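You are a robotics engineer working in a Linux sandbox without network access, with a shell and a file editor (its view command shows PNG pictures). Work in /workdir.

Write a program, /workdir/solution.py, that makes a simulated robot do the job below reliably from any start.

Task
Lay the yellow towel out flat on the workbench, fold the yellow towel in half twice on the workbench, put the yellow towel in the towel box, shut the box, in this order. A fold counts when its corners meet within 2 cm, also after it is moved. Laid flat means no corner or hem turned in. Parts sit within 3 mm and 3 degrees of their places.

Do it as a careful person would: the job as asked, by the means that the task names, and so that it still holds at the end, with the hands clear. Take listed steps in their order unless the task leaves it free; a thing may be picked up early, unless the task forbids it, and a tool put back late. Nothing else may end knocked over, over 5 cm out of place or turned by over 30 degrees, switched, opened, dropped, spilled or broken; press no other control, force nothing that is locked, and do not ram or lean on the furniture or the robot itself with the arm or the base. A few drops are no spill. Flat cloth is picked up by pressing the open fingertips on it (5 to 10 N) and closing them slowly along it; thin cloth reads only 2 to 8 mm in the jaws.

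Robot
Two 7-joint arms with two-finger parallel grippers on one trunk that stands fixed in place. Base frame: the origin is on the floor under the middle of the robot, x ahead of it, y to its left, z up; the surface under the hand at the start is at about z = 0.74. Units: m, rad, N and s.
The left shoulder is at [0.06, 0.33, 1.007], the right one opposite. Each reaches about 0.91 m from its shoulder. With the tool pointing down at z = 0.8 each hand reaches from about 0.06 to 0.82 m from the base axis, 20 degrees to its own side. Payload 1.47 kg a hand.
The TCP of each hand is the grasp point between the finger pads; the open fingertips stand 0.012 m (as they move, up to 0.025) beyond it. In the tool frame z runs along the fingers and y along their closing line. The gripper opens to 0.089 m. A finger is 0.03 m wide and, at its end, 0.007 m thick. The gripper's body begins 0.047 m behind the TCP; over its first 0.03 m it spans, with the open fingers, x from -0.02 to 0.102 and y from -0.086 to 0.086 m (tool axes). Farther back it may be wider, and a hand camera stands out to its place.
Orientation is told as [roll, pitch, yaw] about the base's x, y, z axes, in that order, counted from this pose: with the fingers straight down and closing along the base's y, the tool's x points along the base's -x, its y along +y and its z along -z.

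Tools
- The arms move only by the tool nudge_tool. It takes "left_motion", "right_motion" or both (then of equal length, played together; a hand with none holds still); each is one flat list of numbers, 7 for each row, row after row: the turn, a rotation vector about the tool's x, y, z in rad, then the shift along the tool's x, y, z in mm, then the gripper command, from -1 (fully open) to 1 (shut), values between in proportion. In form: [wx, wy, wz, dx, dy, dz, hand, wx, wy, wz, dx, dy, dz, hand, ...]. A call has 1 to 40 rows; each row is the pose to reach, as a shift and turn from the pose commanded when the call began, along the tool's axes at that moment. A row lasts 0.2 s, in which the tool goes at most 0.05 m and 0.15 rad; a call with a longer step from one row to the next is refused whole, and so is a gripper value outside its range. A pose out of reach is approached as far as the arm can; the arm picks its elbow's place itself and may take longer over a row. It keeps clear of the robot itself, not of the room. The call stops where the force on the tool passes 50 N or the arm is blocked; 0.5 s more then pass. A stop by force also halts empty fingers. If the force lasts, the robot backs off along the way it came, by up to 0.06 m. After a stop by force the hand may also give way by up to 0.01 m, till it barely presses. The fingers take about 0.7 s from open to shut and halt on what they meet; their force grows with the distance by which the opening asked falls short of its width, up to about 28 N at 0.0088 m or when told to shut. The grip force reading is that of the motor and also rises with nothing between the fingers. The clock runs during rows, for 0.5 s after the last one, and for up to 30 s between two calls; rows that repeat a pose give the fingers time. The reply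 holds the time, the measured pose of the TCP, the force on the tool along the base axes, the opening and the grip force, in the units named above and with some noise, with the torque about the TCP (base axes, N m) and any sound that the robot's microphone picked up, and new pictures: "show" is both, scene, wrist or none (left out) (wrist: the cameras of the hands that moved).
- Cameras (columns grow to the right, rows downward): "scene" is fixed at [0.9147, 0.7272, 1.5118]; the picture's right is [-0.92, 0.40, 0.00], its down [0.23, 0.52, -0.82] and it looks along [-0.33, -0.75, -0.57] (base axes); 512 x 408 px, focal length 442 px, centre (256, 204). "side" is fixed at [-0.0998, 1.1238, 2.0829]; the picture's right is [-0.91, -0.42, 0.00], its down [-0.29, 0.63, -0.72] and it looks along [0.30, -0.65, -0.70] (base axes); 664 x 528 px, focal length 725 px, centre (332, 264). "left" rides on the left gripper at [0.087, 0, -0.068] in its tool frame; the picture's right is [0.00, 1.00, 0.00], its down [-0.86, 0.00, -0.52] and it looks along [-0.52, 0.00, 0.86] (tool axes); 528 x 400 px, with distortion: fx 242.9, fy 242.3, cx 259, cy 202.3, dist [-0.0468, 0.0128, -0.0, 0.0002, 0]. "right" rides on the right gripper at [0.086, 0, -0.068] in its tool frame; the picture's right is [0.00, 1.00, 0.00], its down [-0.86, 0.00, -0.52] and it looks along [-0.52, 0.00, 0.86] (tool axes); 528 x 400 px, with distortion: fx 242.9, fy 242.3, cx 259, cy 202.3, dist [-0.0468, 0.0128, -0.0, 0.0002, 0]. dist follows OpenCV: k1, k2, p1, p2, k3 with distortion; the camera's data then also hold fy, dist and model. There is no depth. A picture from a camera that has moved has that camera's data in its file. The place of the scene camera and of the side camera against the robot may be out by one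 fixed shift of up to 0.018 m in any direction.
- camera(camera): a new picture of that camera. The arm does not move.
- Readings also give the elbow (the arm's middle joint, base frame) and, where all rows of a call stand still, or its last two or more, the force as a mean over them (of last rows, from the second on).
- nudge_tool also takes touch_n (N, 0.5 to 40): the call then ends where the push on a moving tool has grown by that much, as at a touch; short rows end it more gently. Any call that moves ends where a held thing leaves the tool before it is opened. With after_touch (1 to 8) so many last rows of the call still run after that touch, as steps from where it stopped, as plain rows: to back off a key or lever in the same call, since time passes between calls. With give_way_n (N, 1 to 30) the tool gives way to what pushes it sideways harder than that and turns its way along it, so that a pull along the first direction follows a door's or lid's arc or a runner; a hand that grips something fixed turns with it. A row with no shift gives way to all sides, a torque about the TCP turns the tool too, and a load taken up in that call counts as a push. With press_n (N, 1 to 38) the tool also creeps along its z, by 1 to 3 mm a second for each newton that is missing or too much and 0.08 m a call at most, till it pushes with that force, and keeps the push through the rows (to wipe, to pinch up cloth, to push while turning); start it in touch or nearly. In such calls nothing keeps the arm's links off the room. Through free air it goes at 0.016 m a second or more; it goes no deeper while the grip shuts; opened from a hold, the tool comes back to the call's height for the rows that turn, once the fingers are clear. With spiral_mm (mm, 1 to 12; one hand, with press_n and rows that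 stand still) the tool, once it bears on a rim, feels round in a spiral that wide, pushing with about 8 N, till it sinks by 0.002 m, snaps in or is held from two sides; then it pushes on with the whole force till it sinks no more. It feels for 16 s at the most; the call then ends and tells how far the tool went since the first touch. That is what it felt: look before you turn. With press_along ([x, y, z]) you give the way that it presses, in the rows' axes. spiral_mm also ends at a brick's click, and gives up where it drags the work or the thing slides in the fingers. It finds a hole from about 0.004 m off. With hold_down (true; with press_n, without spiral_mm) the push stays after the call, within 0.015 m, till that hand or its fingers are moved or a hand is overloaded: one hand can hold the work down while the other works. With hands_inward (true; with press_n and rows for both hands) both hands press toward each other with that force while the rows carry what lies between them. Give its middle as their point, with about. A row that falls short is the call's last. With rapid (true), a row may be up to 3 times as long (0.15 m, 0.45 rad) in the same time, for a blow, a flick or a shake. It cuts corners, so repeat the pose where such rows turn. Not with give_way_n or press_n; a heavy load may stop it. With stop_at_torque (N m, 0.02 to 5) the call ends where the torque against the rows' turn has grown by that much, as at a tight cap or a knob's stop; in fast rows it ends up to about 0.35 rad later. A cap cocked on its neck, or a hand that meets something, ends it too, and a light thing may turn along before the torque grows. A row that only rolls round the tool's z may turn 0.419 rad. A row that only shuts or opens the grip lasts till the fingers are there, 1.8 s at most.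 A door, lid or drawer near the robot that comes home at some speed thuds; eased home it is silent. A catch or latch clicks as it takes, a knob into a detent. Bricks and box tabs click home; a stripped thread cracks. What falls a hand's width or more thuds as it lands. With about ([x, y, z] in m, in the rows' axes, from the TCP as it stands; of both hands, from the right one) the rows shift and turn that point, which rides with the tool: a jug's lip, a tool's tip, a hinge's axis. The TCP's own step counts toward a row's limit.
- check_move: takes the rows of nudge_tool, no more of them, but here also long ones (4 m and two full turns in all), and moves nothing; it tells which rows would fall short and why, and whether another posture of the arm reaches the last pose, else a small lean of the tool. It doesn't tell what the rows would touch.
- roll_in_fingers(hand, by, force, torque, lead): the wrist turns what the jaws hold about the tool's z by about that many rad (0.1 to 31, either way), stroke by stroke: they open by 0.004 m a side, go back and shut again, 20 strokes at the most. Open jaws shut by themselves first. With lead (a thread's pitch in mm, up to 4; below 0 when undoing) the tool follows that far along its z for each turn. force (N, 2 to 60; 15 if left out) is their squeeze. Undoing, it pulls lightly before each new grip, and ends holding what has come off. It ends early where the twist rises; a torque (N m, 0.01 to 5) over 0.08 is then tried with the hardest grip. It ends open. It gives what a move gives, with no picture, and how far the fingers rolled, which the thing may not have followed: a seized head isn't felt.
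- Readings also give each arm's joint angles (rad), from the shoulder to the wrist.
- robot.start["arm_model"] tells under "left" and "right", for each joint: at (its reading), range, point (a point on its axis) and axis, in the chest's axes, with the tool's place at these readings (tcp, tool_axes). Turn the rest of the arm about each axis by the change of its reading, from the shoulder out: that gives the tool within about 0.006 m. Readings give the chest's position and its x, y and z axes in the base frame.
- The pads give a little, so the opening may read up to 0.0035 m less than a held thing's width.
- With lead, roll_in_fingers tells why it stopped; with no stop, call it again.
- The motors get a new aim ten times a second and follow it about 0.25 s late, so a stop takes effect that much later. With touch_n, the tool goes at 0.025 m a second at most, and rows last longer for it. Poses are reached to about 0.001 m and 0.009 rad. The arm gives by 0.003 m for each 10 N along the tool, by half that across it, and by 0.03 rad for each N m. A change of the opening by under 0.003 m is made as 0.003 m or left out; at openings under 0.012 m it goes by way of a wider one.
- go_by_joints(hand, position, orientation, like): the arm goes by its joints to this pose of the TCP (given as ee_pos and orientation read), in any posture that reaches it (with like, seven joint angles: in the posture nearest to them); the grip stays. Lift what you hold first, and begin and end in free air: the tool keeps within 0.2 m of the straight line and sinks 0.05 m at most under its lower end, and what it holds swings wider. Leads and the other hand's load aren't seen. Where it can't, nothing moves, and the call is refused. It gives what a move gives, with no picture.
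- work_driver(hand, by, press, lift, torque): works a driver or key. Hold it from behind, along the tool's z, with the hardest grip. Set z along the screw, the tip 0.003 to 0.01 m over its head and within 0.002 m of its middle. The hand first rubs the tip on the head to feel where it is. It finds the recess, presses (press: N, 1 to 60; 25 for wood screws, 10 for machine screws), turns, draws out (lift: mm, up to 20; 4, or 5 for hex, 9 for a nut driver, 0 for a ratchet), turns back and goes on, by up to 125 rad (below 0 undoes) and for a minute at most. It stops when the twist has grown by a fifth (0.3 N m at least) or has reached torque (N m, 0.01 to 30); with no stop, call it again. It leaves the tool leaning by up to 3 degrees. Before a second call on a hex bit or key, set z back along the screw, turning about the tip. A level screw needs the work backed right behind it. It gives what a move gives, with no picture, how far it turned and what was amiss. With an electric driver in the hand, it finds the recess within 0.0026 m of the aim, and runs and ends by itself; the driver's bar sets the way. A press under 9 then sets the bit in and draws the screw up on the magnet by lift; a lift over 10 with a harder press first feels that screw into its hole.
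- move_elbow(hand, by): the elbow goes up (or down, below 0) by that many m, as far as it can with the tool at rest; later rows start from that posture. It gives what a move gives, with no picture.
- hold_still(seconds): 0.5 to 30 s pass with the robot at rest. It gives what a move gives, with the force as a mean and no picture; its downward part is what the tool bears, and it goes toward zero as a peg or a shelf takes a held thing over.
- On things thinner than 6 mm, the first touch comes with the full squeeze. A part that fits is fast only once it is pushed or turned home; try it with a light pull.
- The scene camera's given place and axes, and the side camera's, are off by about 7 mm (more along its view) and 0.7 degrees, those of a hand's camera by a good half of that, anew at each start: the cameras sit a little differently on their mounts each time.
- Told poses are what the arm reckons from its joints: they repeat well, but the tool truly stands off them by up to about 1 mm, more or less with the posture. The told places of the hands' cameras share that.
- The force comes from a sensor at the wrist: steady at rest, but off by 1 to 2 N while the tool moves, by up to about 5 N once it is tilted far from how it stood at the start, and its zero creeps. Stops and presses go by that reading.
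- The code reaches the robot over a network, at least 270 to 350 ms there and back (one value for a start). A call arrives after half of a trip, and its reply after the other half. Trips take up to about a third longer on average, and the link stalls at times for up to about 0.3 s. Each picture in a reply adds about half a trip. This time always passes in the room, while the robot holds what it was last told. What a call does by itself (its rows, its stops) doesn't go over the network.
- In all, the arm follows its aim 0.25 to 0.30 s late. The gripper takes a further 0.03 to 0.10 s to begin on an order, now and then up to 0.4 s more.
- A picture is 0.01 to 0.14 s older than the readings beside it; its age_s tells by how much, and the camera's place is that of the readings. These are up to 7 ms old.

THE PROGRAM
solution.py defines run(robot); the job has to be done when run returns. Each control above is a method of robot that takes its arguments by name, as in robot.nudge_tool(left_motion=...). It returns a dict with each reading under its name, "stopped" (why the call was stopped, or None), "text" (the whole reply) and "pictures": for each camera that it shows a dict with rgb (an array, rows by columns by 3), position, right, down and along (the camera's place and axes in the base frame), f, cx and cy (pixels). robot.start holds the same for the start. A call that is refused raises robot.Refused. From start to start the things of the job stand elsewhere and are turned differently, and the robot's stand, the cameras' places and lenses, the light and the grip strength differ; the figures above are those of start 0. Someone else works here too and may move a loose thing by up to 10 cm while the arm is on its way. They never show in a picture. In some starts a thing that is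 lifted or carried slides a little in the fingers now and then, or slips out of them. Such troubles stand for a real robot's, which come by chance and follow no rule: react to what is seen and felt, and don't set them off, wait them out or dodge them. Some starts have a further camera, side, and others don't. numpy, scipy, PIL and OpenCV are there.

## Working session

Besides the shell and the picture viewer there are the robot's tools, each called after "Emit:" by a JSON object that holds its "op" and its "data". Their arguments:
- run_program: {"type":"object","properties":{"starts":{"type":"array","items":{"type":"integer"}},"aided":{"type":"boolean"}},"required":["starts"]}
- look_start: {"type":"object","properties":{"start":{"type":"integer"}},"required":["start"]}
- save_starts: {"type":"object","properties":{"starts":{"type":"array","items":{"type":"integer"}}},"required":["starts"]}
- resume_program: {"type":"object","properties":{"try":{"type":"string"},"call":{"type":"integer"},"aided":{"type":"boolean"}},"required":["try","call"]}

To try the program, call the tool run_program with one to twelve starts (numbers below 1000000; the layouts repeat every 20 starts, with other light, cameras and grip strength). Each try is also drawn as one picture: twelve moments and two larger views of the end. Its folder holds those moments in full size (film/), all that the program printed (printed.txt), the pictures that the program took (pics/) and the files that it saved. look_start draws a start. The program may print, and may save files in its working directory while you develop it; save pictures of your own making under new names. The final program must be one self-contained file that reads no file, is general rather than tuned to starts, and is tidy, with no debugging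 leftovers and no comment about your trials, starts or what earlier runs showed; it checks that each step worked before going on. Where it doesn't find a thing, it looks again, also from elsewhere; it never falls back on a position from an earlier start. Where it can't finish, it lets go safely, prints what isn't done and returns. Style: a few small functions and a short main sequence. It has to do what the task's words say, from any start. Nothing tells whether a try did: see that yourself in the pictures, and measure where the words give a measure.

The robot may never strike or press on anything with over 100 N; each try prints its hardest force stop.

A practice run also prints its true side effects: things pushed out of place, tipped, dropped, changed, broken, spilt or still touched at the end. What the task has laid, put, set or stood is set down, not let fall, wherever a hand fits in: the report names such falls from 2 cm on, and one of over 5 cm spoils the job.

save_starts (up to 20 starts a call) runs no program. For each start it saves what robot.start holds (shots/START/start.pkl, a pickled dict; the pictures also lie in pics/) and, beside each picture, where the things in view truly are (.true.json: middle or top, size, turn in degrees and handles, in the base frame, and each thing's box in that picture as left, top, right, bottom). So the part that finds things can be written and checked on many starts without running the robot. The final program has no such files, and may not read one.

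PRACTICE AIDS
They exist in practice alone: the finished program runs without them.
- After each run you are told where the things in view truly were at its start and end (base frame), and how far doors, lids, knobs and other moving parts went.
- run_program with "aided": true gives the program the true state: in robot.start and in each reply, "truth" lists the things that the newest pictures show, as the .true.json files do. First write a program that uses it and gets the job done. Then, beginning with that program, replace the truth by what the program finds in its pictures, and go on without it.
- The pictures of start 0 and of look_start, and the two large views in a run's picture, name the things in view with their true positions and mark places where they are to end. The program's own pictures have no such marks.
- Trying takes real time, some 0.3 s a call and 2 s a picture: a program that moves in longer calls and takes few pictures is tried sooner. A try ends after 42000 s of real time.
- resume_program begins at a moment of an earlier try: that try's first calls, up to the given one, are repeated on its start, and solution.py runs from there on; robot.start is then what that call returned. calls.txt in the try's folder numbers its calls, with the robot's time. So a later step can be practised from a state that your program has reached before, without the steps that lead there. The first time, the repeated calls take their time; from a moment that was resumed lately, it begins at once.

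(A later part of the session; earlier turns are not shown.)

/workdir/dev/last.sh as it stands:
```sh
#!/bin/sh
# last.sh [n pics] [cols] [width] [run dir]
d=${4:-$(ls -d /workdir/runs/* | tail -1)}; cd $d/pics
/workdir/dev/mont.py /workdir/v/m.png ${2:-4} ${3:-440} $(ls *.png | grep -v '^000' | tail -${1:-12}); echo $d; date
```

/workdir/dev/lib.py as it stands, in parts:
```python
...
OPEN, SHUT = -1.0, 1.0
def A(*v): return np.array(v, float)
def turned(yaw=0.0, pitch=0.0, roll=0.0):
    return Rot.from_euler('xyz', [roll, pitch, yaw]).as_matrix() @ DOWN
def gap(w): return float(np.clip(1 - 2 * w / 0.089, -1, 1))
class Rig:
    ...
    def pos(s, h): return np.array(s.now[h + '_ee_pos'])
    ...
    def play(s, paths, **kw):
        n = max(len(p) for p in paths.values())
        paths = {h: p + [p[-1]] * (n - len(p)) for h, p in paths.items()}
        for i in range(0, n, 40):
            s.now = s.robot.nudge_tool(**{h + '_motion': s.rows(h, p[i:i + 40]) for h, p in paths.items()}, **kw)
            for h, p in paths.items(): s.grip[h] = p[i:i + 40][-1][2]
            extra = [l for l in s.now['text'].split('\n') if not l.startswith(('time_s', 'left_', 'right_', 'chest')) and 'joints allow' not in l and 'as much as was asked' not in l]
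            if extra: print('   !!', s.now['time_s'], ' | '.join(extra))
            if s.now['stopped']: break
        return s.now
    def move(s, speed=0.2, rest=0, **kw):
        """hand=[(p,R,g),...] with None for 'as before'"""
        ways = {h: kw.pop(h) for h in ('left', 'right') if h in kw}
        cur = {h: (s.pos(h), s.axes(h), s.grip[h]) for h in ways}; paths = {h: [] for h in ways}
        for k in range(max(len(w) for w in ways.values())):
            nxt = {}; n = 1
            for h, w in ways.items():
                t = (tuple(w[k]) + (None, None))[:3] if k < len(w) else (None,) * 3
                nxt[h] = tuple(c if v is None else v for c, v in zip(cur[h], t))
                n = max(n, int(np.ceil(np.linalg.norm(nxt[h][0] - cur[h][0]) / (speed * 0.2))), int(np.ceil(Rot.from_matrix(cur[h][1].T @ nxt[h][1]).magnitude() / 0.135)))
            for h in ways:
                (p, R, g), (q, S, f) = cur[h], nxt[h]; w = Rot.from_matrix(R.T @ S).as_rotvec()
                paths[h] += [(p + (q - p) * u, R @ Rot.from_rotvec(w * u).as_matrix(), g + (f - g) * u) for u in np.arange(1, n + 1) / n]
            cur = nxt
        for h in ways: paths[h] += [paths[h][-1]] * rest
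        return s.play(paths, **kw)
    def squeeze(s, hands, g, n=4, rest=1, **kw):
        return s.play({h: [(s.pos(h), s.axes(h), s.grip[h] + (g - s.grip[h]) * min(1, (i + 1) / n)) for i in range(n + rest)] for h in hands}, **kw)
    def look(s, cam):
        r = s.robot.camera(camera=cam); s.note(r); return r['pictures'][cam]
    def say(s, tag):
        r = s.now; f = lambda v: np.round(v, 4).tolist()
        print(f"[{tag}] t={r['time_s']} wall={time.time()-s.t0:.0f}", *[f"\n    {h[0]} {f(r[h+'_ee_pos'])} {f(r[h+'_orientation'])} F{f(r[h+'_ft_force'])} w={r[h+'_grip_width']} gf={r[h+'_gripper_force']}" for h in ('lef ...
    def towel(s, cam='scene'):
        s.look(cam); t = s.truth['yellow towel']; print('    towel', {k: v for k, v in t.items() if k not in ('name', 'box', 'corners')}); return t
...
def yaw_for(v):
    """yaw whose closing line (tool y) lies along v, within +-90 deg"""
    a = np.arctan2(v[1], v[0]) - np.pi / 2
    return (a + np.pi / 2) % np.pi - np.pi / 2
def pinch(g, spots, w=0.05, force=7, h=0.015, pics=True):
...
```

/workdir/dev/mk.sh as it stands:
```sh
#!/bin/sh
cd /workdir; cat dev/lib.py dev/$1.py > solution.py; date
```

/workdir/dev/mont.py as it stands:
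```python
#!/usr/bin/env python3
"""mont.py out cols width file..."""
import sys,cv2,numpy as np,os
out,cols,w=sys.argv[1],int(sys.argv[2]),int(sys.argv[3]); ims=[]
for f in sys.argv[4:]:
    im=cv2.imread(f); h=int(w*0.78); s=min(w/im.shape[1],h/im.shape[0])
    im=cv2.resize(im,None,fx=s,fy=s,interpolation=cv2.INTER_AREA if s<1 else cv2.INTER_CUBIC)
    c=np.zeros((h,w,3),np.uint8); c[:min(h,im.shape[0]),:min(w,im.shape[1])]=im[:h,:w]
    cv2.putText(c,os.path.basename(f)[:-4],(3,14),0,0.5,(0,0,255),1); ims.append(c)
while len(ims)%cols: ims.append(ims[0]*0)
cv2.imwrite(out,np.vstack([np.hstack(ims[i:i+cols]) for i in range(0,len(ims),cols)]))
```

View /workdir/v/m.png

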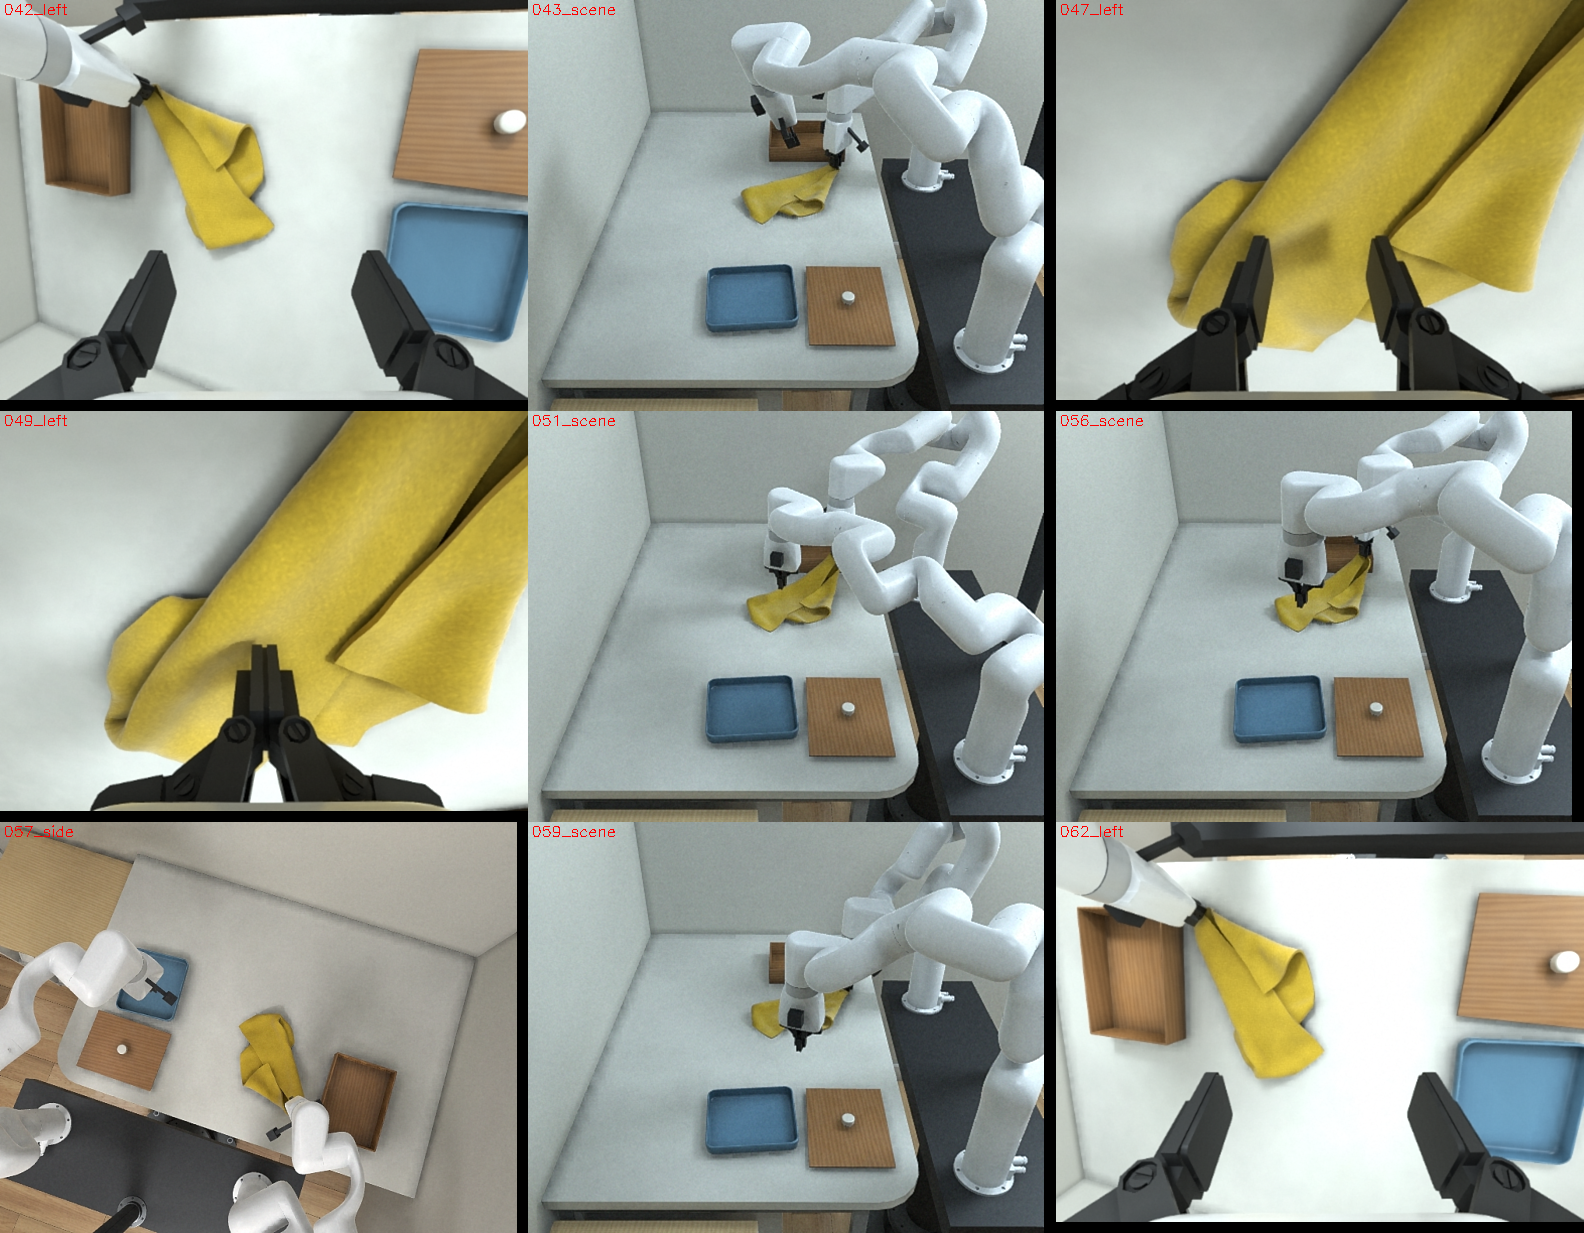

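```bash
cd /workdir; cat runs/005_start9/calls.txt | sed -n 29,36p | tr '\n' ';'; cat >> dev/lib.py <<'E'
def project(pic, P):
    d = np.asarray(P, float) - pic['position']; z = d @ np.asarray(pic['along'])
    x, y = d @ np.asarray(pic['right']) / z, d @ np.asarray(pic['down']) / z
    if 'dist' in pic:
        k1, k2, p1, p2, k3 = pic['dist']; r2 = np.minimum(x * x + y * y, 4); s = 1 + r2 * (k1 + r2 * (k2 + r2 * k3))
        x, y = x * s + 2 * p1 * x * y + p2 * (r2 + 2 * x * x), y * s + p1 * (r2 + 2 * y * y) + 2 * p2 * x * y
    return np.where((z > 0.01)[..., None], np.stack([pic['cx'] + pic['f'] * x, pic['cy'] + pic.get('fy', pic['f']) * y], -1), -1e4)
def top(pic, z=0.744, x=(0.2, 0.8), y=(-0.5, 0.1), res=0.001):
    X, Y = np.meshgrid(np.arange(x[0], x[1], res), np.arange(y[0], y[1], res), indexing='ij')
    uv = project(pic, np.stack([X, Y, X * 0 + z], -1)).astype(np.float32)
    return cv2.remap(pic['rgb'], uv[..., 0], uv[..., 1], cv2.INTER_CUBIC)
SH = {'left': A(0.06, 0.33, 1.007), 'right': A(0.06, -0.33, 1.007)}
def stretch(h, p, R):
    d = SH[h] - (p - 0.247 * R[:, 2]); a = d @ R[:, 2]
    return np.hypot(a, np.linalg.norm(d - a * R[:, 2]) - 0.076)
def lean(h, p, R):
    v = (p - SH[h])[:2]; ax = A(v[1], -v[0], 0) / np.linalg.norm(v)
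    for a in np.arange(0, 1.3, 0.02):
        S = Rot.from_rotvec(ax * a).as_matrix() @ R
        if stretch(h, p, S) < 0.635: break
    return S
E
python3 - <<'E'
s=open('/workdir/dev/lib.py').read()
s=s.replace("            if s.now['stopped']: break\n","            if 'out of reach' in s.now['text']: raise SystemExit('out of reach')\n            if s.now['stopped']: break\n")
s=s.replace("        for h in ways: paths[h] += [paths[h][-1]] * rest\n","        for h in ways: paths[h] = [(p, lean(h, p, R), g) for p, R, g in paths[h] + [paths[h][-1]] * rest]\n")
s=s.replace("/ 0.135)))","/ 0.11)))")
open('/workdir/dev/lib.py','w').write(s)
E
cat > dev/dv.py <<'E'
import json,cv2,numpy as np,sys,glob,os
sys.path.insert(0,'/workdir/dev')
def load(f):
    f=f[:-4] if f.endswith('.png') else f
    p=json.load(open(f+'.json')); p={k:(np.array(v) if isinstance(v,list) else v) for k,v in p.items()}
    p['rgb']=cv2.imread(f+'.png')[:,:,::-1].copy(); return p
def save(f,rgb): cv2.imwrite(f,np.ascontiguousarray(rgb[:,:,::-1]) if rgb.ndim==3 else rgb)
E
python3 - <<'E'
import sys; sys.path.insert(0,'/workdir/dev')
from dv import *; from lib import *
ims=[]
for f,C in [('runs/005_start9/pics/042_left',[[0.464, -0.23, 0.755], [0.331, -0.379, 0.772], [0.555, -0.108, 0.743], [0.524, -0.265, 0.743]]),('runs/004_start9/pics/026_left',[[0.416, -0.214, 0.758], [0.55, -0.096, 0.758], [0.376, -0.142, 0.743], [0.429, -0.249, 0.743]])]:
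    p=load(f); im=top(p,x=(0.22,0.66),y=(-0.42,0.02),res=0.0006)
    for k,c in enumerate(C): cv2.circle(im,(int((c[1]+.42)/.0006),int((c[0]-.22)/.0006)),4,(255,0,0),1)
    ims.append(im)
save('v/m.png',np.hstack(ims))
E
```

```text
29 46.7 s nudge_tool;30 51.3 s nudge_tool;31 54.0 s nudge_tool;32 54.3 s camera;33 54.8 s camera;34 58.2 s nudge_tool;35 61.8 s nudge_tool;36 62.1 s camera;
```

View /workdir/v/m.png

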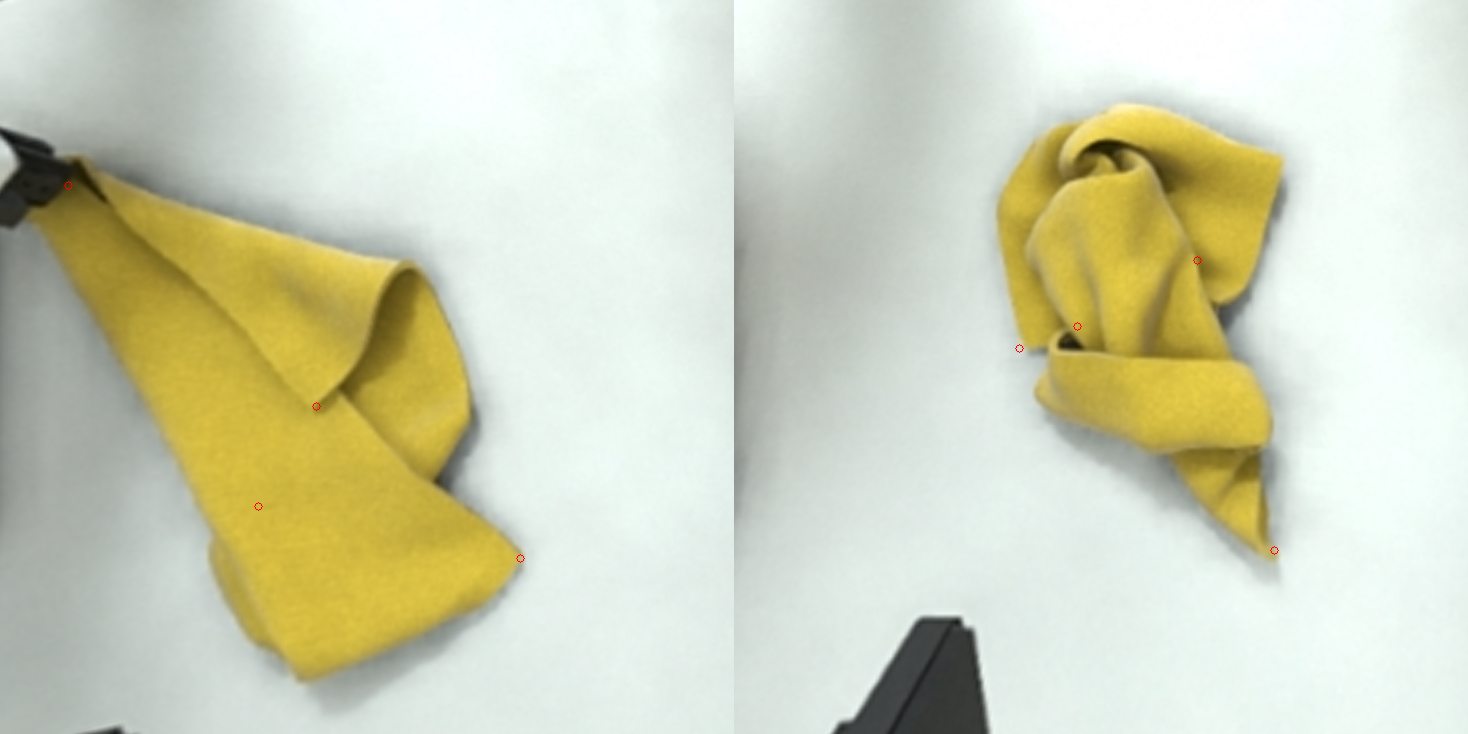

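```bash
cd /workdir
cat > dev/e3.py <<'E'
def run(robot):
    g = Rig(robot)
    c = A(0.555, -0.108); u = A(-0.1, -1); u /= np.linalg.norm(u)
    pinch(g, {'left': (c + 0.022 * u, turned(yaw_for(u)))})
    g.move(left=[(g.pos('left') + A(0, 0, 0.06),), (A(0.52, -0.02, 1.04), turned(0.78))], right=[(g.pos('right') + A(0, 0, 0.06),), (A(0.52, -0.32, 1.04), turned(-0.78))], speed=0.2); g.say('up')
    g.towel(); g.look('left'); g.look('right')
    g.move(left=[(A(0.52, 0.04, 1.04), turned(0.78))], touch_n=2.5, speed=0.025); g.say('taut')
    g.towel(); g.look('side')
    l, r = g.pos('left') - A(0, 0.015, 0), g.pos('right') - A(0, 0.01, 0)
    g.move(left=[(l + A(0.05, 0, -0.05), turned(0.78)), (A(0.33, l[1], 0.785),)], right=[(r + A(0.05, 0, -0.05), turned(-0.78)), (A(0.33, r[1], 0.785),)], speed=0.2); g.say('laid')
    g.towel(); g.look('left'); g.look('right')
    g.squeeze(['left', 'right'], gap(0.05), n=1, rest=0)
    g.move(left=[(g.pos('left') + A(0, 0, 0.08), None, OPEN), (A(0.45, 0.1, 1.08), turned())], right=[(g.pos('right') + A(0, 0, 0.08), None, OPEN), (A(0.55, -0.18, 1.08), turned(pitch=0.4))], speed=0.24)
    g.towel('right')
E
dev/mk.sh e3
```

```text
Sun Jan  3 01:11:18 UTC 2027
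```

Emit:
{"op": "resume_program", "data": {"try": "005_start9", "call": 31, "aided": true}}

```text
start 9: the program ran to its end; ended at 80 s after 19 calls; force stops 0; side effects: none; picture: runs/006_start9/film.png
truly, at the start (base frame, m): yellow towel middle [0.571, 0.186, 0.762], its own corners [[0.602, 0.134, 0.76], [0.67, 0.261, 0.796], [0.468, 0.267, 0.776], [0.481, 0.088, 0.747]], 33% lying open; workbench top [0.597, -0.195, 0.74], turned -90.0 degrees; towel box top [0.417, -0.535, 0.745], turned -90.0 degrees; towel box lid middle [0.344, 0.198, 0.757], turned 0.0 degrees; drip tray middle [0.571, 0.183, 0.754], turned -86.0 degrees; towel box middle [0.417, -0.535, 0.767], turned -90.0 degrees
truly, at the end (base frame, m): yellow towel middle [0.42, -0.166, 0.746], its own corners [[0.457, -0.362, 0.743], [0.28, -0.339, 0.743], [0.303, 0.022, 0.743], [0.577, 0.013, 0.743]], 88% lying open; workbench top [0.597, -0.195, 0.74], turned -90.0 degrees; towel box top [0.417, -0.535, 0.745], turned -90.0 degrees; towel box lid middle [0.344, 0.198, 0.757], turned 0.0 degrees; drip tray middle [0.571, 0.183, 0.754], turned -86.0 degrees
[touch] t=59.0 wall=32 
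    l [0.5526, -0.1314, 0.7676] [-0.007, -0.002, -0.105] F[-0.3, -0.2, 1.2] w=0.05 gf=0.7 
    r [0.3292, -0.3792, 0.7895] [0.0, 0.002, -0.703] F[0.2, 0.4, 0.4] w=0.0076 gf=8.4
[pinched] t=63.1 wall=66 
    l [0.5516, -0.1356, 0.768] [-0.014, -0.003, -0.103] F[-2.4, -2.8, 7.6] w=0.0044 gf=24.7 
    r [0.3297, -0.3788, 0.7898] [0.004, 0.0, -0.702] F[2.0, 2.1, 0.4] w=0.008 gf=9.1
[up] t=66.6 wall=98 
    l [0.5206, -0.0181, 1.0363] [0.009, -0.009, 0.777] F[-0.2, -1.1, -0.1] w=0.0044 gf=24.9 
    r [0.5203, -0.3211, 1.0384] [-0.003, 0.009, -0.777] F[0.1, 0.2, -0.5] w=0.0076 gf=7.7
    towel {'centre': [0.53, -0.163, 0.909], 'top_z': 1.023, 'own_corners': [[0.419, -0.315, 0.807], [0.522, -0.32, 1.021], [0.52, -0.017, 1.01], [0.574, 0.014, 0.789]], 'lies_open': 0.2}
[taut] t=70.2 wall=128 
    l [0.521, 0.0007, 1.0372] [0.005, -0.002, 0.782] F[-0.1, -2.6, 0.1] w=0.0044 gf=24.7 
    r [0.5198, -0.3173, 1.039] [-0.004, 0.004, -0.775] F[-0.1, 1.9, -0.3] w=0.0076 gf=7.9
    towel {'centre': [0.529, -0.15, 0.914], 'top_z': 1.023, 'own_corners': [[0.429, -0.298, 0.803], [0.522, -0.318, 1.021], [0.519, 0.001, 1.011], [0.559, 0.034, 0.79]], 'lies_open': 0.16}
[laid] t=74.0 wall=158 
    l [0.33, -0.0147, 0.7855] [-0.002, 0.002, 0.778] F[0.0, -1.8, 0.2] w=0.0044 gf=25.4 
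    r [0.3297, -0.3285, 0.7843] [0.0, 0.0, -0.784] F[0.1, 1.5, 0.6] w=0.0076 gf=8.4
    towel {'centre': [0.424, -0.169, 0.749], 'top_z': 0.772, 'own_corners': [[0.456, -0.361, 0.743], [0.332, -0.329, 0.767], [0.329, -0.014, 0.76], [0.577, 0.013, 0.743]], 'lies_open': 0.77}
    towel {'centre': [0.42, -0.166, 0.746], 'top_z': 0.773, 'own_corners': [[0.457, -0.362, 0.743], [0.28, -0.339, 0.743], [0.303, 0.022, 0.743], [0.577, 0.013, 0.743]], 'lies_open': 0.88}
```

```bash
cd /workdir; dev/last.sh 12 4 440
```

```text
/workdir/runs/006_start9
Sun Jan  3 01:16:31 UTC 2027
```

View /workdir/v/m.png

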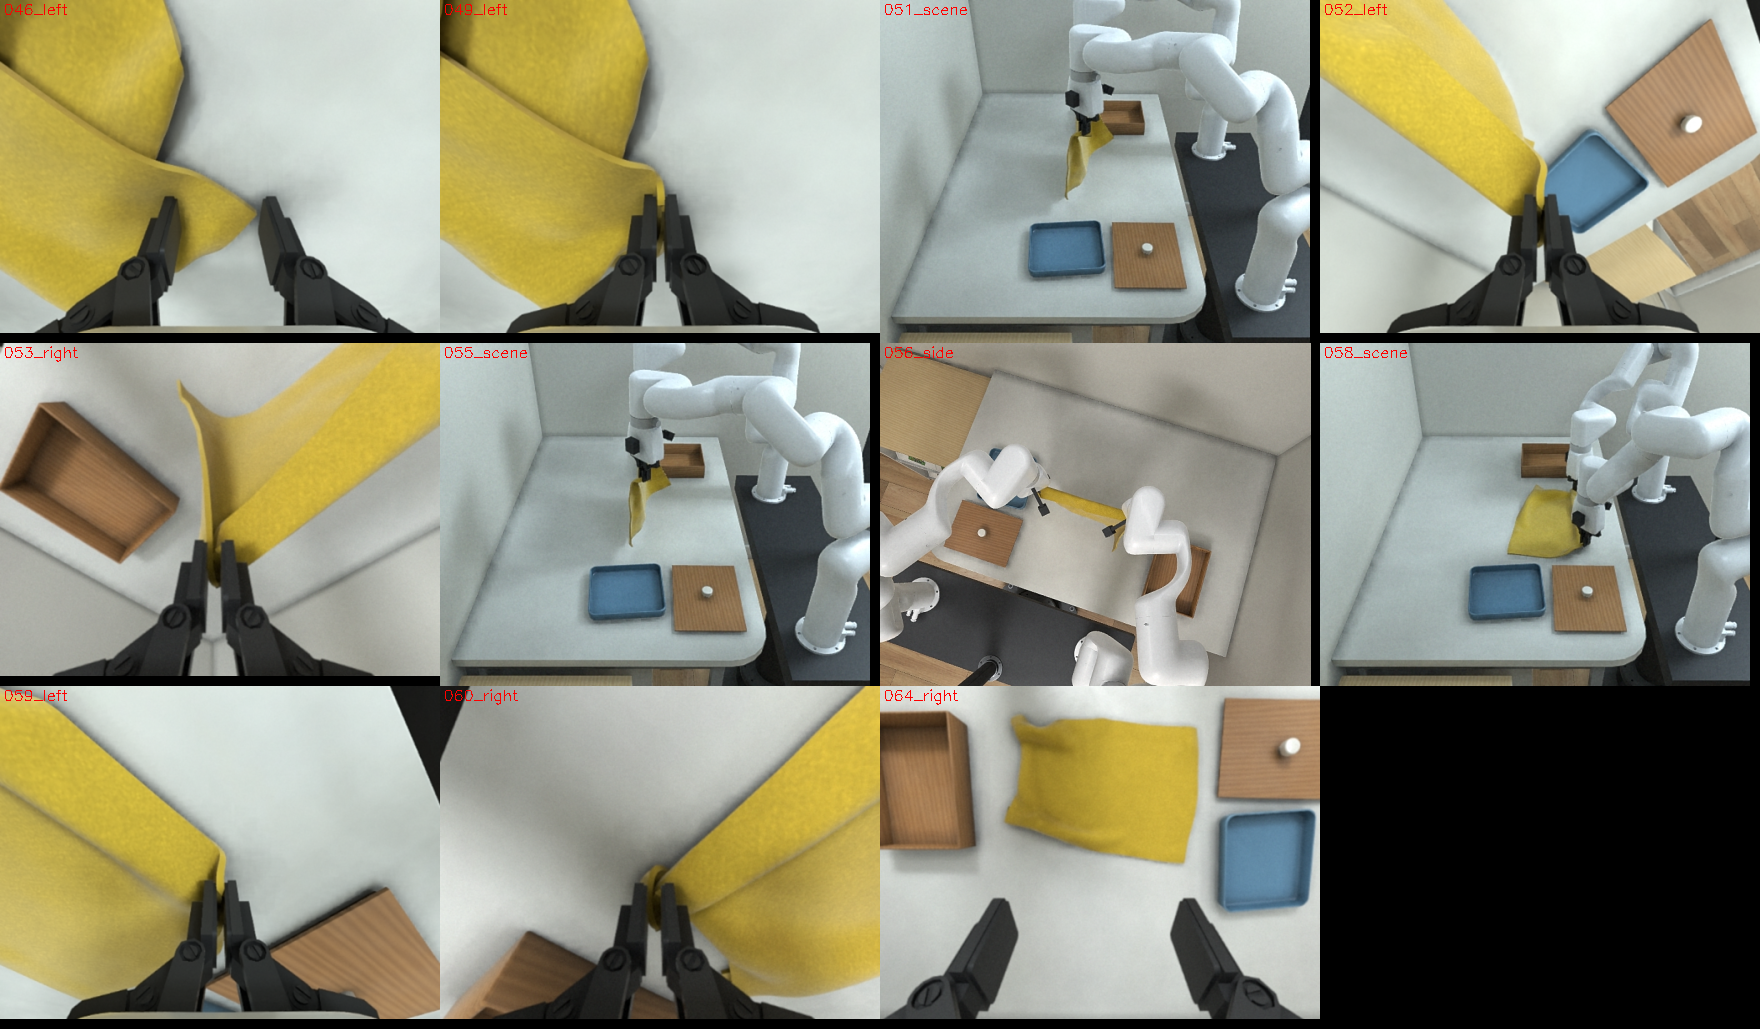

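```bash
cd /workdir; tail -8 runs/006_start9/calls.txt | tr '\n' ';'; python3 - <<'E'
import sys; sys.path.insert(0,'/workdir/dev')
from dv import *; from lib import *
ims=[]
for f,C in [('runs/006_start9/pics/064_right',[[0.457, -0.362, 0.743], [0.28, -0.339, 0.743], [0.303, 0.022, 0.743], [0.577, 0.013, 0.743]])]:
    p=load(f); im=top(p,x=(0.22,0.66),y=(-0.42,0.08),res=0.0006)
    for k,c in enumerate(C): cv2.circle(im,(int((c[1]+.42)/.0006),int((c[0]-.22)/.0006)),4,(255,0,0),1)
    ims.append(im)
save('v/m.png',np.hstack(ims))
E
```

```text
43 71.0 s camera;44 74.0 s nudge_tool;45 74.3 s camera;46 74.8 s camera;47 75.2 s camera;48 77.0 s nudge_tool;49 79.9 s nudge_tool;50 80.2 s camera;
```

View /workdir/v/m.png

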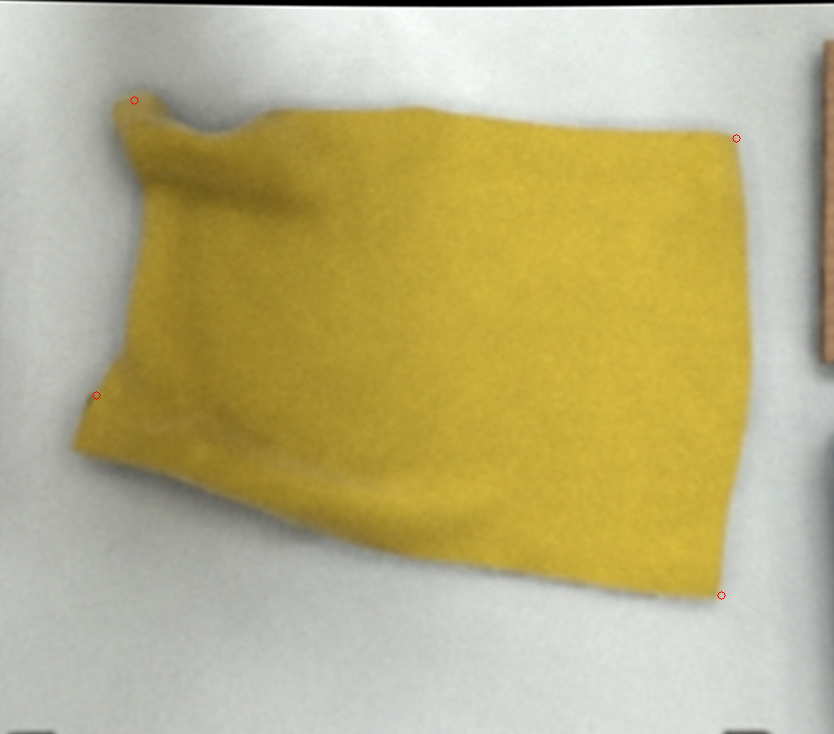

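```bash
cd /workdir; cat >> dev/lib.py <<'E'
def unit(v): return v / np.linalg.norm(v)
def quad(t):
    """corners as near-left, near-right, far-right, far-left"""
    C = np.array(t['own_corners'])[:, :2]; m = C.mean(0)
    return np.array([C[np.argmax((C - m) @ d)] for d in (A(-1, 1), A(-1, -1), A(1, -1), A(1, 1))])
def inward(Q, k): return unit(unit(Q[(k + 1) % 4] - Q[k]) + unit(Q[k - 1] - Q[k]))
def overview(g):
    g.move(left=[(g.pos('left') + A(0, 0, 0.06),), (A(0.42, 0.12, 1.0), turned(0.78), OPEN)], right=[(g.pos('right') + A(0, 0, 0.06),), (A(0.56, -0.18, 1.08), turned(pitch=0.4), OPEN)], speed=0.24)
    return g.towel('right')
E
cat > dev/e4.py <<'E'
def run(robot):
    g = Rig(robot); Q = quad(g.towel('right'))
    u, v = unit(A(1, -1)), unit(A(1, 1))
    g.move(left=[(A(*Q[0], 0.9), turned(0.78))], right=[(A(*Q[1], 0.9), turned(-0.78))], speed=0.24)
    pinch(g, {'left': (Q[0] + 0.02 * u, turned(0.78)), 'right': (Q[1] + 0.02 * v, turned(-0.78))})
    g.move(left=[(g.pos('left') + A(0.02, 0, 0.06),), (A(0.52, -0.02, 1.05), turned(0.78))], right=[(g.pos('right') + A(0.02, 0, 0.06),), (A(0.52, -0.33, 1.05), turned(-0.78))], speed=0.24); g.say('up')
    g.move(left=[(A(0.52, 0.04, 1.05), turned(0.78))], touch_n=2, speed=0.025); g.say('taut')
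    g.towel()
    l, r = g.pos('left') - A(0, 0.015, 0), g.pos('right') - A(0, 0.008, 0)
    g.move(left=[(l + A(0.05, 0, -0.03), turned(0.78)), (A(0.38, l[1], 0.80),), (A(0.33, l[1], 0.775),)], right=[(r + A(0.05, 0, -0.03), turned(-0.78)), (A(0.38, r[1], 0.80),), (A(0.33, r[1], 0.775),)], speed=0.24); g.say('laid')
    g.squeeze(['left', 'right'], gap(0.05), n=1, rest=0)
    Q = quad(overview(g))
    g.move(left=[(A(*Q[0], 0.9), turned(0.78))], right=[(A(*Q[1], 0.9), turned(-0.78))], speed=0.24)
    pinch(g, {'left': (Q[0] + 0.018 * u, turned(0.78)), 'right': (Q[1] + 0.018 * v, turned(-0.78))}, w=0.045)
    g.towel()
    ways = {}
    for h, a, b, s in (('left', g.pos('left')[:2], Q[3] - 0.035 * v, 1), ('right', g.pos('right')[:2], Q[2] - 0.035 * u, -1)):
        ways[h] = [(A(*(a + (b - a) * f), 0.768 + z), turned(s * (0.78 + 1.57 * f))) for f, z in ((0.06, 0.04), (0.25, 0.085), (0.5, 0.10), (0.75, 0.075), (0.95, 0.03), (1, 0.012))]
    g.move(speed=0.15, **ways); g.say('over')
    g.towel(); g.look('left'); g.look('right')
    g.squeeze(['left', 'right'], gap(0.05), n=1, rest=0)
    g.towel('left'); g.look('right')
    overview(g)
E
dev/mk.sh e4
```

```text
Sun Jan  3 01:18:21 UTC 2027
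```

Emit:
{"op": "resume_program", "data": {"try": "006_start9", "call": 49, "aided": true}}

```text
start 9: the program ran to its end; ended at 149 s after 36 calls; force stops 0; side effects: none; picture: runs/007_start9/film.png
truly, at the start (base frame, m): yellow towel middle [0.571, 0.186, 0.762], its own corners [[0.602, 0.134, 0.76], [0.67, 0.261, 0.796], [0.468, 0.267, 0.776], [0.481, 0.088, 0.747]], 33% lying open; workbench top [0.597, -0.195, 0.74], turned -90.0 degrees; towel box top [0.417, -0.535, 0.745], turned -90.0 degrees; towel box lid middle [0.344, 0.198, 0.757], turned 0.0 degrees; drip tray middle [0.571, 0.183, 0.754], turned -86.0 degrees; towel box middle [0.417, -0.535, 0.767], turned -90.0 degrees
truly, at the end (base frame, m): yellow towel middle [0.5, -0.193, 0.747], its own corners [[0.578, -0.387, 0.743], [0.558, -0.382, 0.767], [0.565, -0.022, 0.752], [0.557, 0.004, 0.743]], 51% lying open; workbench top [0.597, -0.195, 0.74], turned -90.0 degrees; towel box top [0.417, -0.535, 0.745], turned -90.0 degrees; towel box lid middle [0.344, 0.198, 0.757], turned 0.0 degrees; drip tray middle [0.571, 0.183, 0.754], turned -86.0 degrees
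] F[1.2, -3.1, 6.3] w=0.0056 gf=4.8 
    r [0.2953, -0.3246, 0.7687] [0.002, 0.002, -0.777] F[-0.7, 3.3, 8.8] w=0.0056 gf=15.6
[up] t=100.6 wall=111 
    l [0.5203, -0.0189, 1.0439] [0.012, -0.002, 0.78] F[-0.1, -0.2, 0.0] w=0.0052 gf=4.3 
    r [0.5198, -0.3288, 1.0464] [-0.007, 0.0, -0.777] F[-0.1, 0.1, -0.4] w=0.0048 gf=24.7
[taut] t=103.5 wall=129 
    l [0.5201, 0.021, 1.0482] [0.003, 0.005, 0.78] F[-0.1, -1.9, -0.2] w=0.0056 gf=4.6 
    r [0.52, -0.3283, 1.0464] [-0.005, 0.0, -0.777] F[-0.1, 1.6, -0.4] w=0.0048 gf=24.5
    towel {'centre': [0.533, -0.173, 0.918], 'top_z': 1.037, 'own_corners': [[0.527, -0.391, 0.813], [0.509, -0.319, 1.02], [0.52, 0.023, 1.022], [0.525, 0.006, 0.768]], 'lies_open': 0.17}
[laid] t=107.0 wall=153 
    l [0.3311, 0.0063, 0.775] [-0.002, -0.008, 0.78] F[0.8, -0.2, 1.5] w=0.0056 gf=4.7 
    r [0.3297, -0.3363, 0.7753] [-0.002, -0.002, -0.777] F[0.3, 0.5, -0.1] w=0.0048 gf=24.5
    towel {'centre': [0.439, -0.179, 0.743], 'top_z': 0.763, 'own_corners': [[0.573, -0.391, 0.743], [0.297, -0.361, 0.743], [0.313, 0.019, 0.743], [0.537, -0.006, 0.743]], 'lies_open': 0.98}
[touch] t=119.4 wall=186 
    l [0.3263, 0.0058, 0.7676] [-0.007, -0.002, 0.782] F[-0.2, 0.0, 1.0] w=0.0448 gf=0.1 
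    r [0.3104, -0.3484, 0.7681] [-0.002, 0.002, -0.782] F[-0.5, -0.4, 2.8] w=0.0448 gf=0.0
[pinched] t=132.2 wall=259 
    l [0.3283, 0.0015, 0.7682] [-0.019, 0.003, 0.784] F[0.7, -3.9, 6.8] w=0.0064 gf=6.8 
    r [0.3115, -0.3473, 0.7681] [0.005, 0.002, -0.782] F[1.0, 2.8, 7.4] w=0.0068 gf=5.4
    towel {'centre': [0.431, -0.178, 0.743], 'top_z': 0.763, 'own_corners': [[0.568, -0.387, 0.743], [0.311, -0.348, 0.742], [0.327, 0.002, 0.743], [0.536, -0.006, 0.743]], 'lies_open': 0.99}
[over] t=137.9 wall=304 
    l [0.5113, -0.0292, 0.7776] [-0.002, -0.003, 2.351] F[-0.9, -1.3, 6.2] w=0.004 gf=24.7 
    r [0.5465, -0.3674, 0.7764] [-0.004, -0.006, -2.351] F[-0.2, 0.7, 0.5] w=0.006 gf=4.0
    towel {'centre': [0.502, -0.19, 0.747], 'top_z': 0.766, 'own_corners': [[0.581, -0.388, 0.743], [0.545, -0.366, 0.751], [0.513, -0.031, 0.753], [0.563, 0.009, 0.743]], 'lies_open': 0.5}
    towel {'centre': [0.499, -0.193, 0.747], 'top_z': 0.776, 'own_corners': [[0.578, -0.387, 0.743], [0.558, -0.382, 0.767], [0.533, -0.034, 0.776], [0.557, 0.002, 0.743]], 'lies_open': 0.51}
    towel {'centre': [0.5, -0.193, 0.747], 'top_z': 0.768, 'own_corners': [[0.578, -0.387, 0.743], [0.558, -0.382, 0.767], [0.565, -0.022, 0.752], [0.557, 0.004, 0.743]], 'lies_open': 0.51}
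```

```bash
cd /workdir; dev/last.sh 16 4 440
```

```text
/workdir/runs/007_start9
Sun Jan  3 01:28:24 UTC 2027
```

View /workdir/v/m.png

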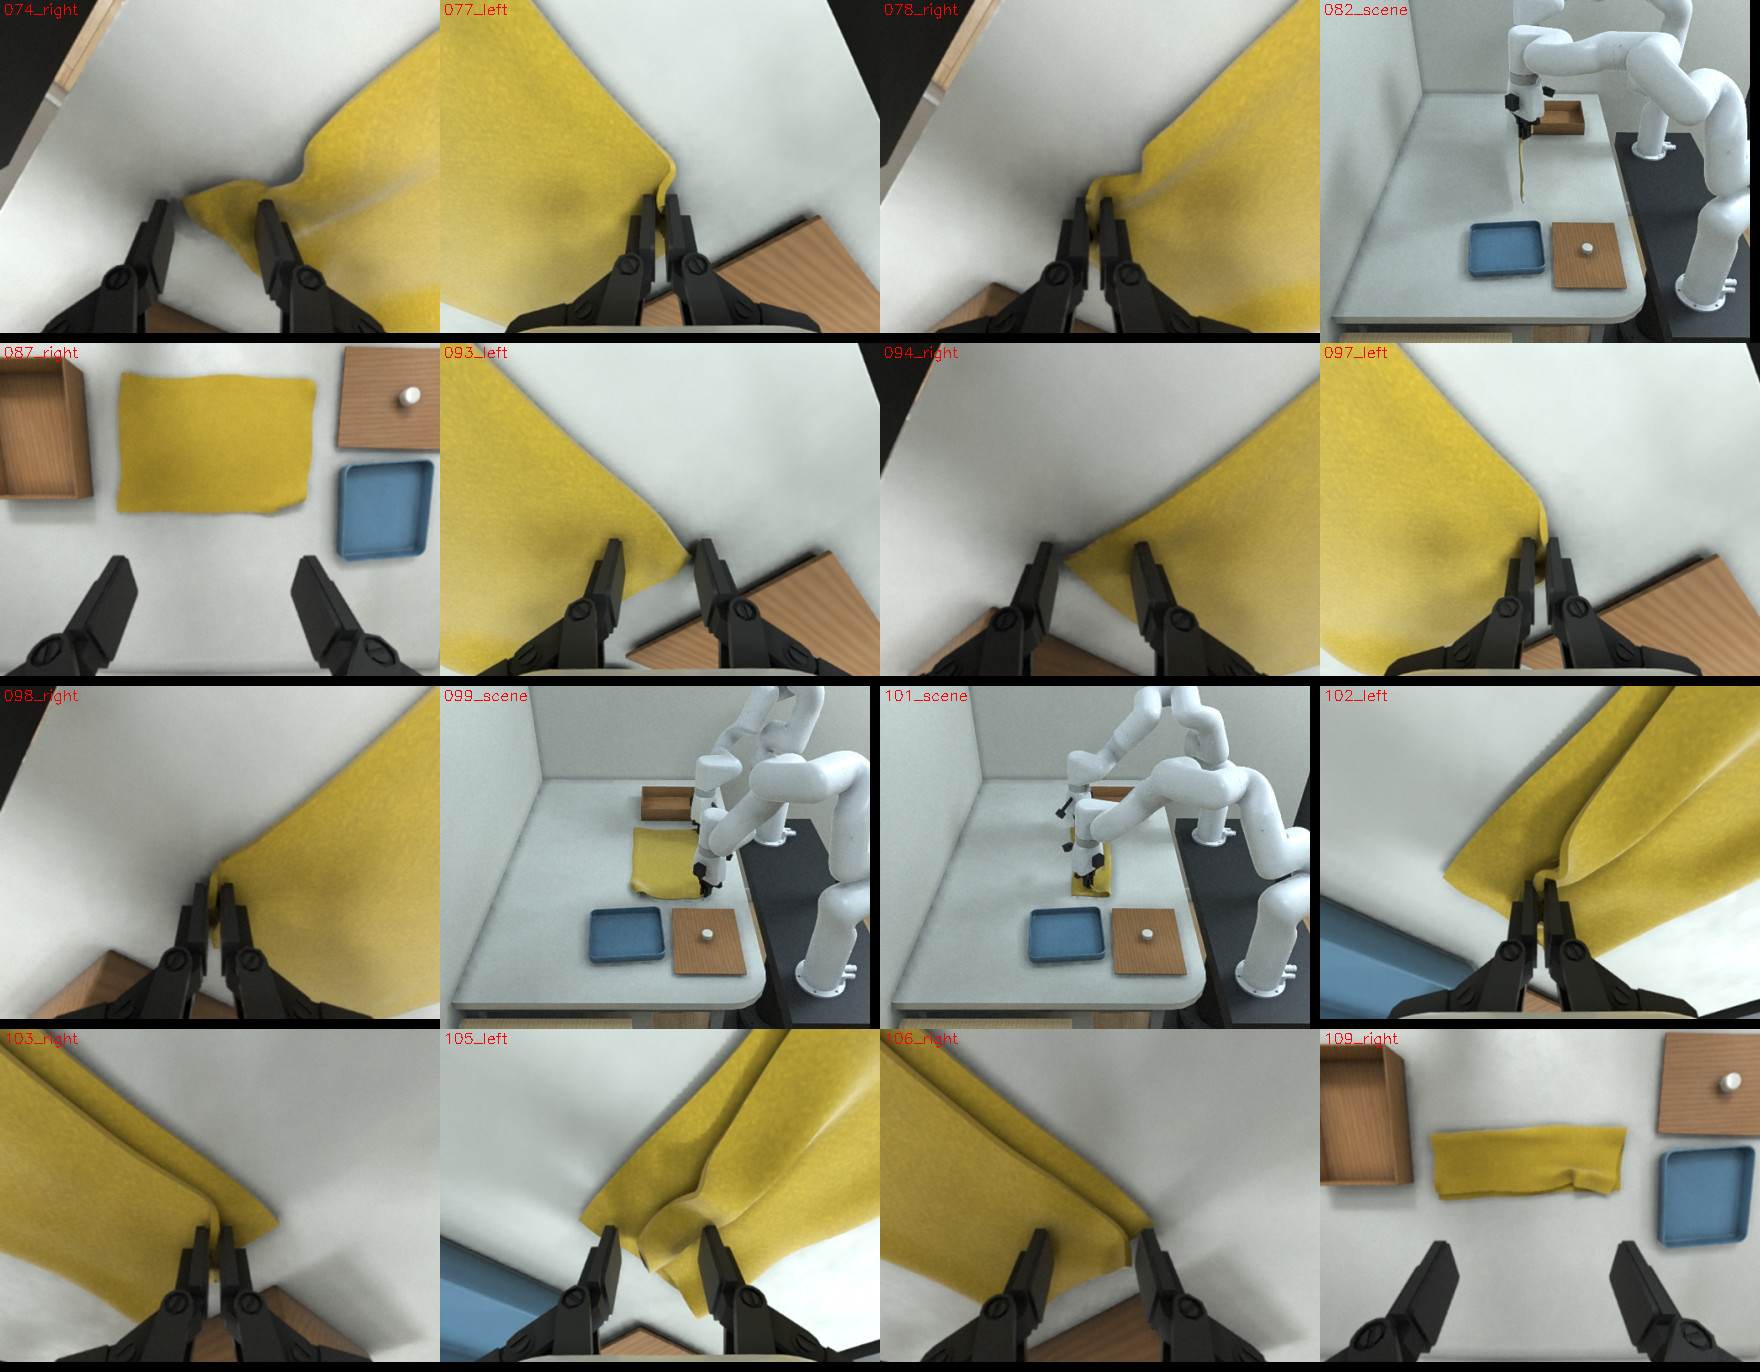

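```bash
cd /workdir; tail -38 runs/007_start9/calls.txt | sed 's/nudge_tool/N/;s/camera/c/' | tr '\n' ';'; python3 - <<'E'
import sys; sys.path.insert(0,'/workdir/dev')
from dv import *; from lib import *
ims=[]
for f,C in [('runs/007_start9/pics/087_right',[[0.573, -0.391, 0.743], [0.297, -0.361, 0.743], [0.313, 0.019, 0.743], [0.537, -0.006, 0.743]]),('runs/007_start9/pics/109_right',[[0.578, -0.387, 0.743], [0.558, -0.382, 0.767], [0.565, -0.022, 0.752], [0.557, 0.004, 0.743]])]:
    p=load(f); im=top(p,x=(0.26,0.62),y=(-0.42,0.08),res=0.0006)
    for k,c in enumerate(C): cv2.circle(im,(int((c[1]+.42)/.0006),int((c[0]-.26)/.0006)),4,(255,0,0),1)
    ims.append(im)
save('v/m.png',np.hstack(ims))
E
```

```text
48 77.0 s N;49 79.9 s N;50 80.2 s c;51 82.8 s N;52 85.0 s N;53 86.8 s N;54 88.6 s N;55 88.9 s c;56 89.3 s c;57 96.9 s N;58 97.2 s c;59 97.7 s c;60 100.6 s N;61 103.5 s N;62 103.8 s c;63 107.0 s N;64 108.4 s N;65 111.3 s N;66 111.6 s c;67 114.2 s N;68 115.8 s N;69 117.6 s N;70 119.4 s N;71 119.7 s c;72 120.2 s c;73 132.2 s N;74 132.5 s c;75 133.0 s c;76 133.4 s c;77 137.9 s N;78 138.2 s c;79 138.7 s c;80 139.2 s c;81 142.1 s N;82 142.4 s c;83 142.9 s c;84 148.7 s N;85 149.0 s c;
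```

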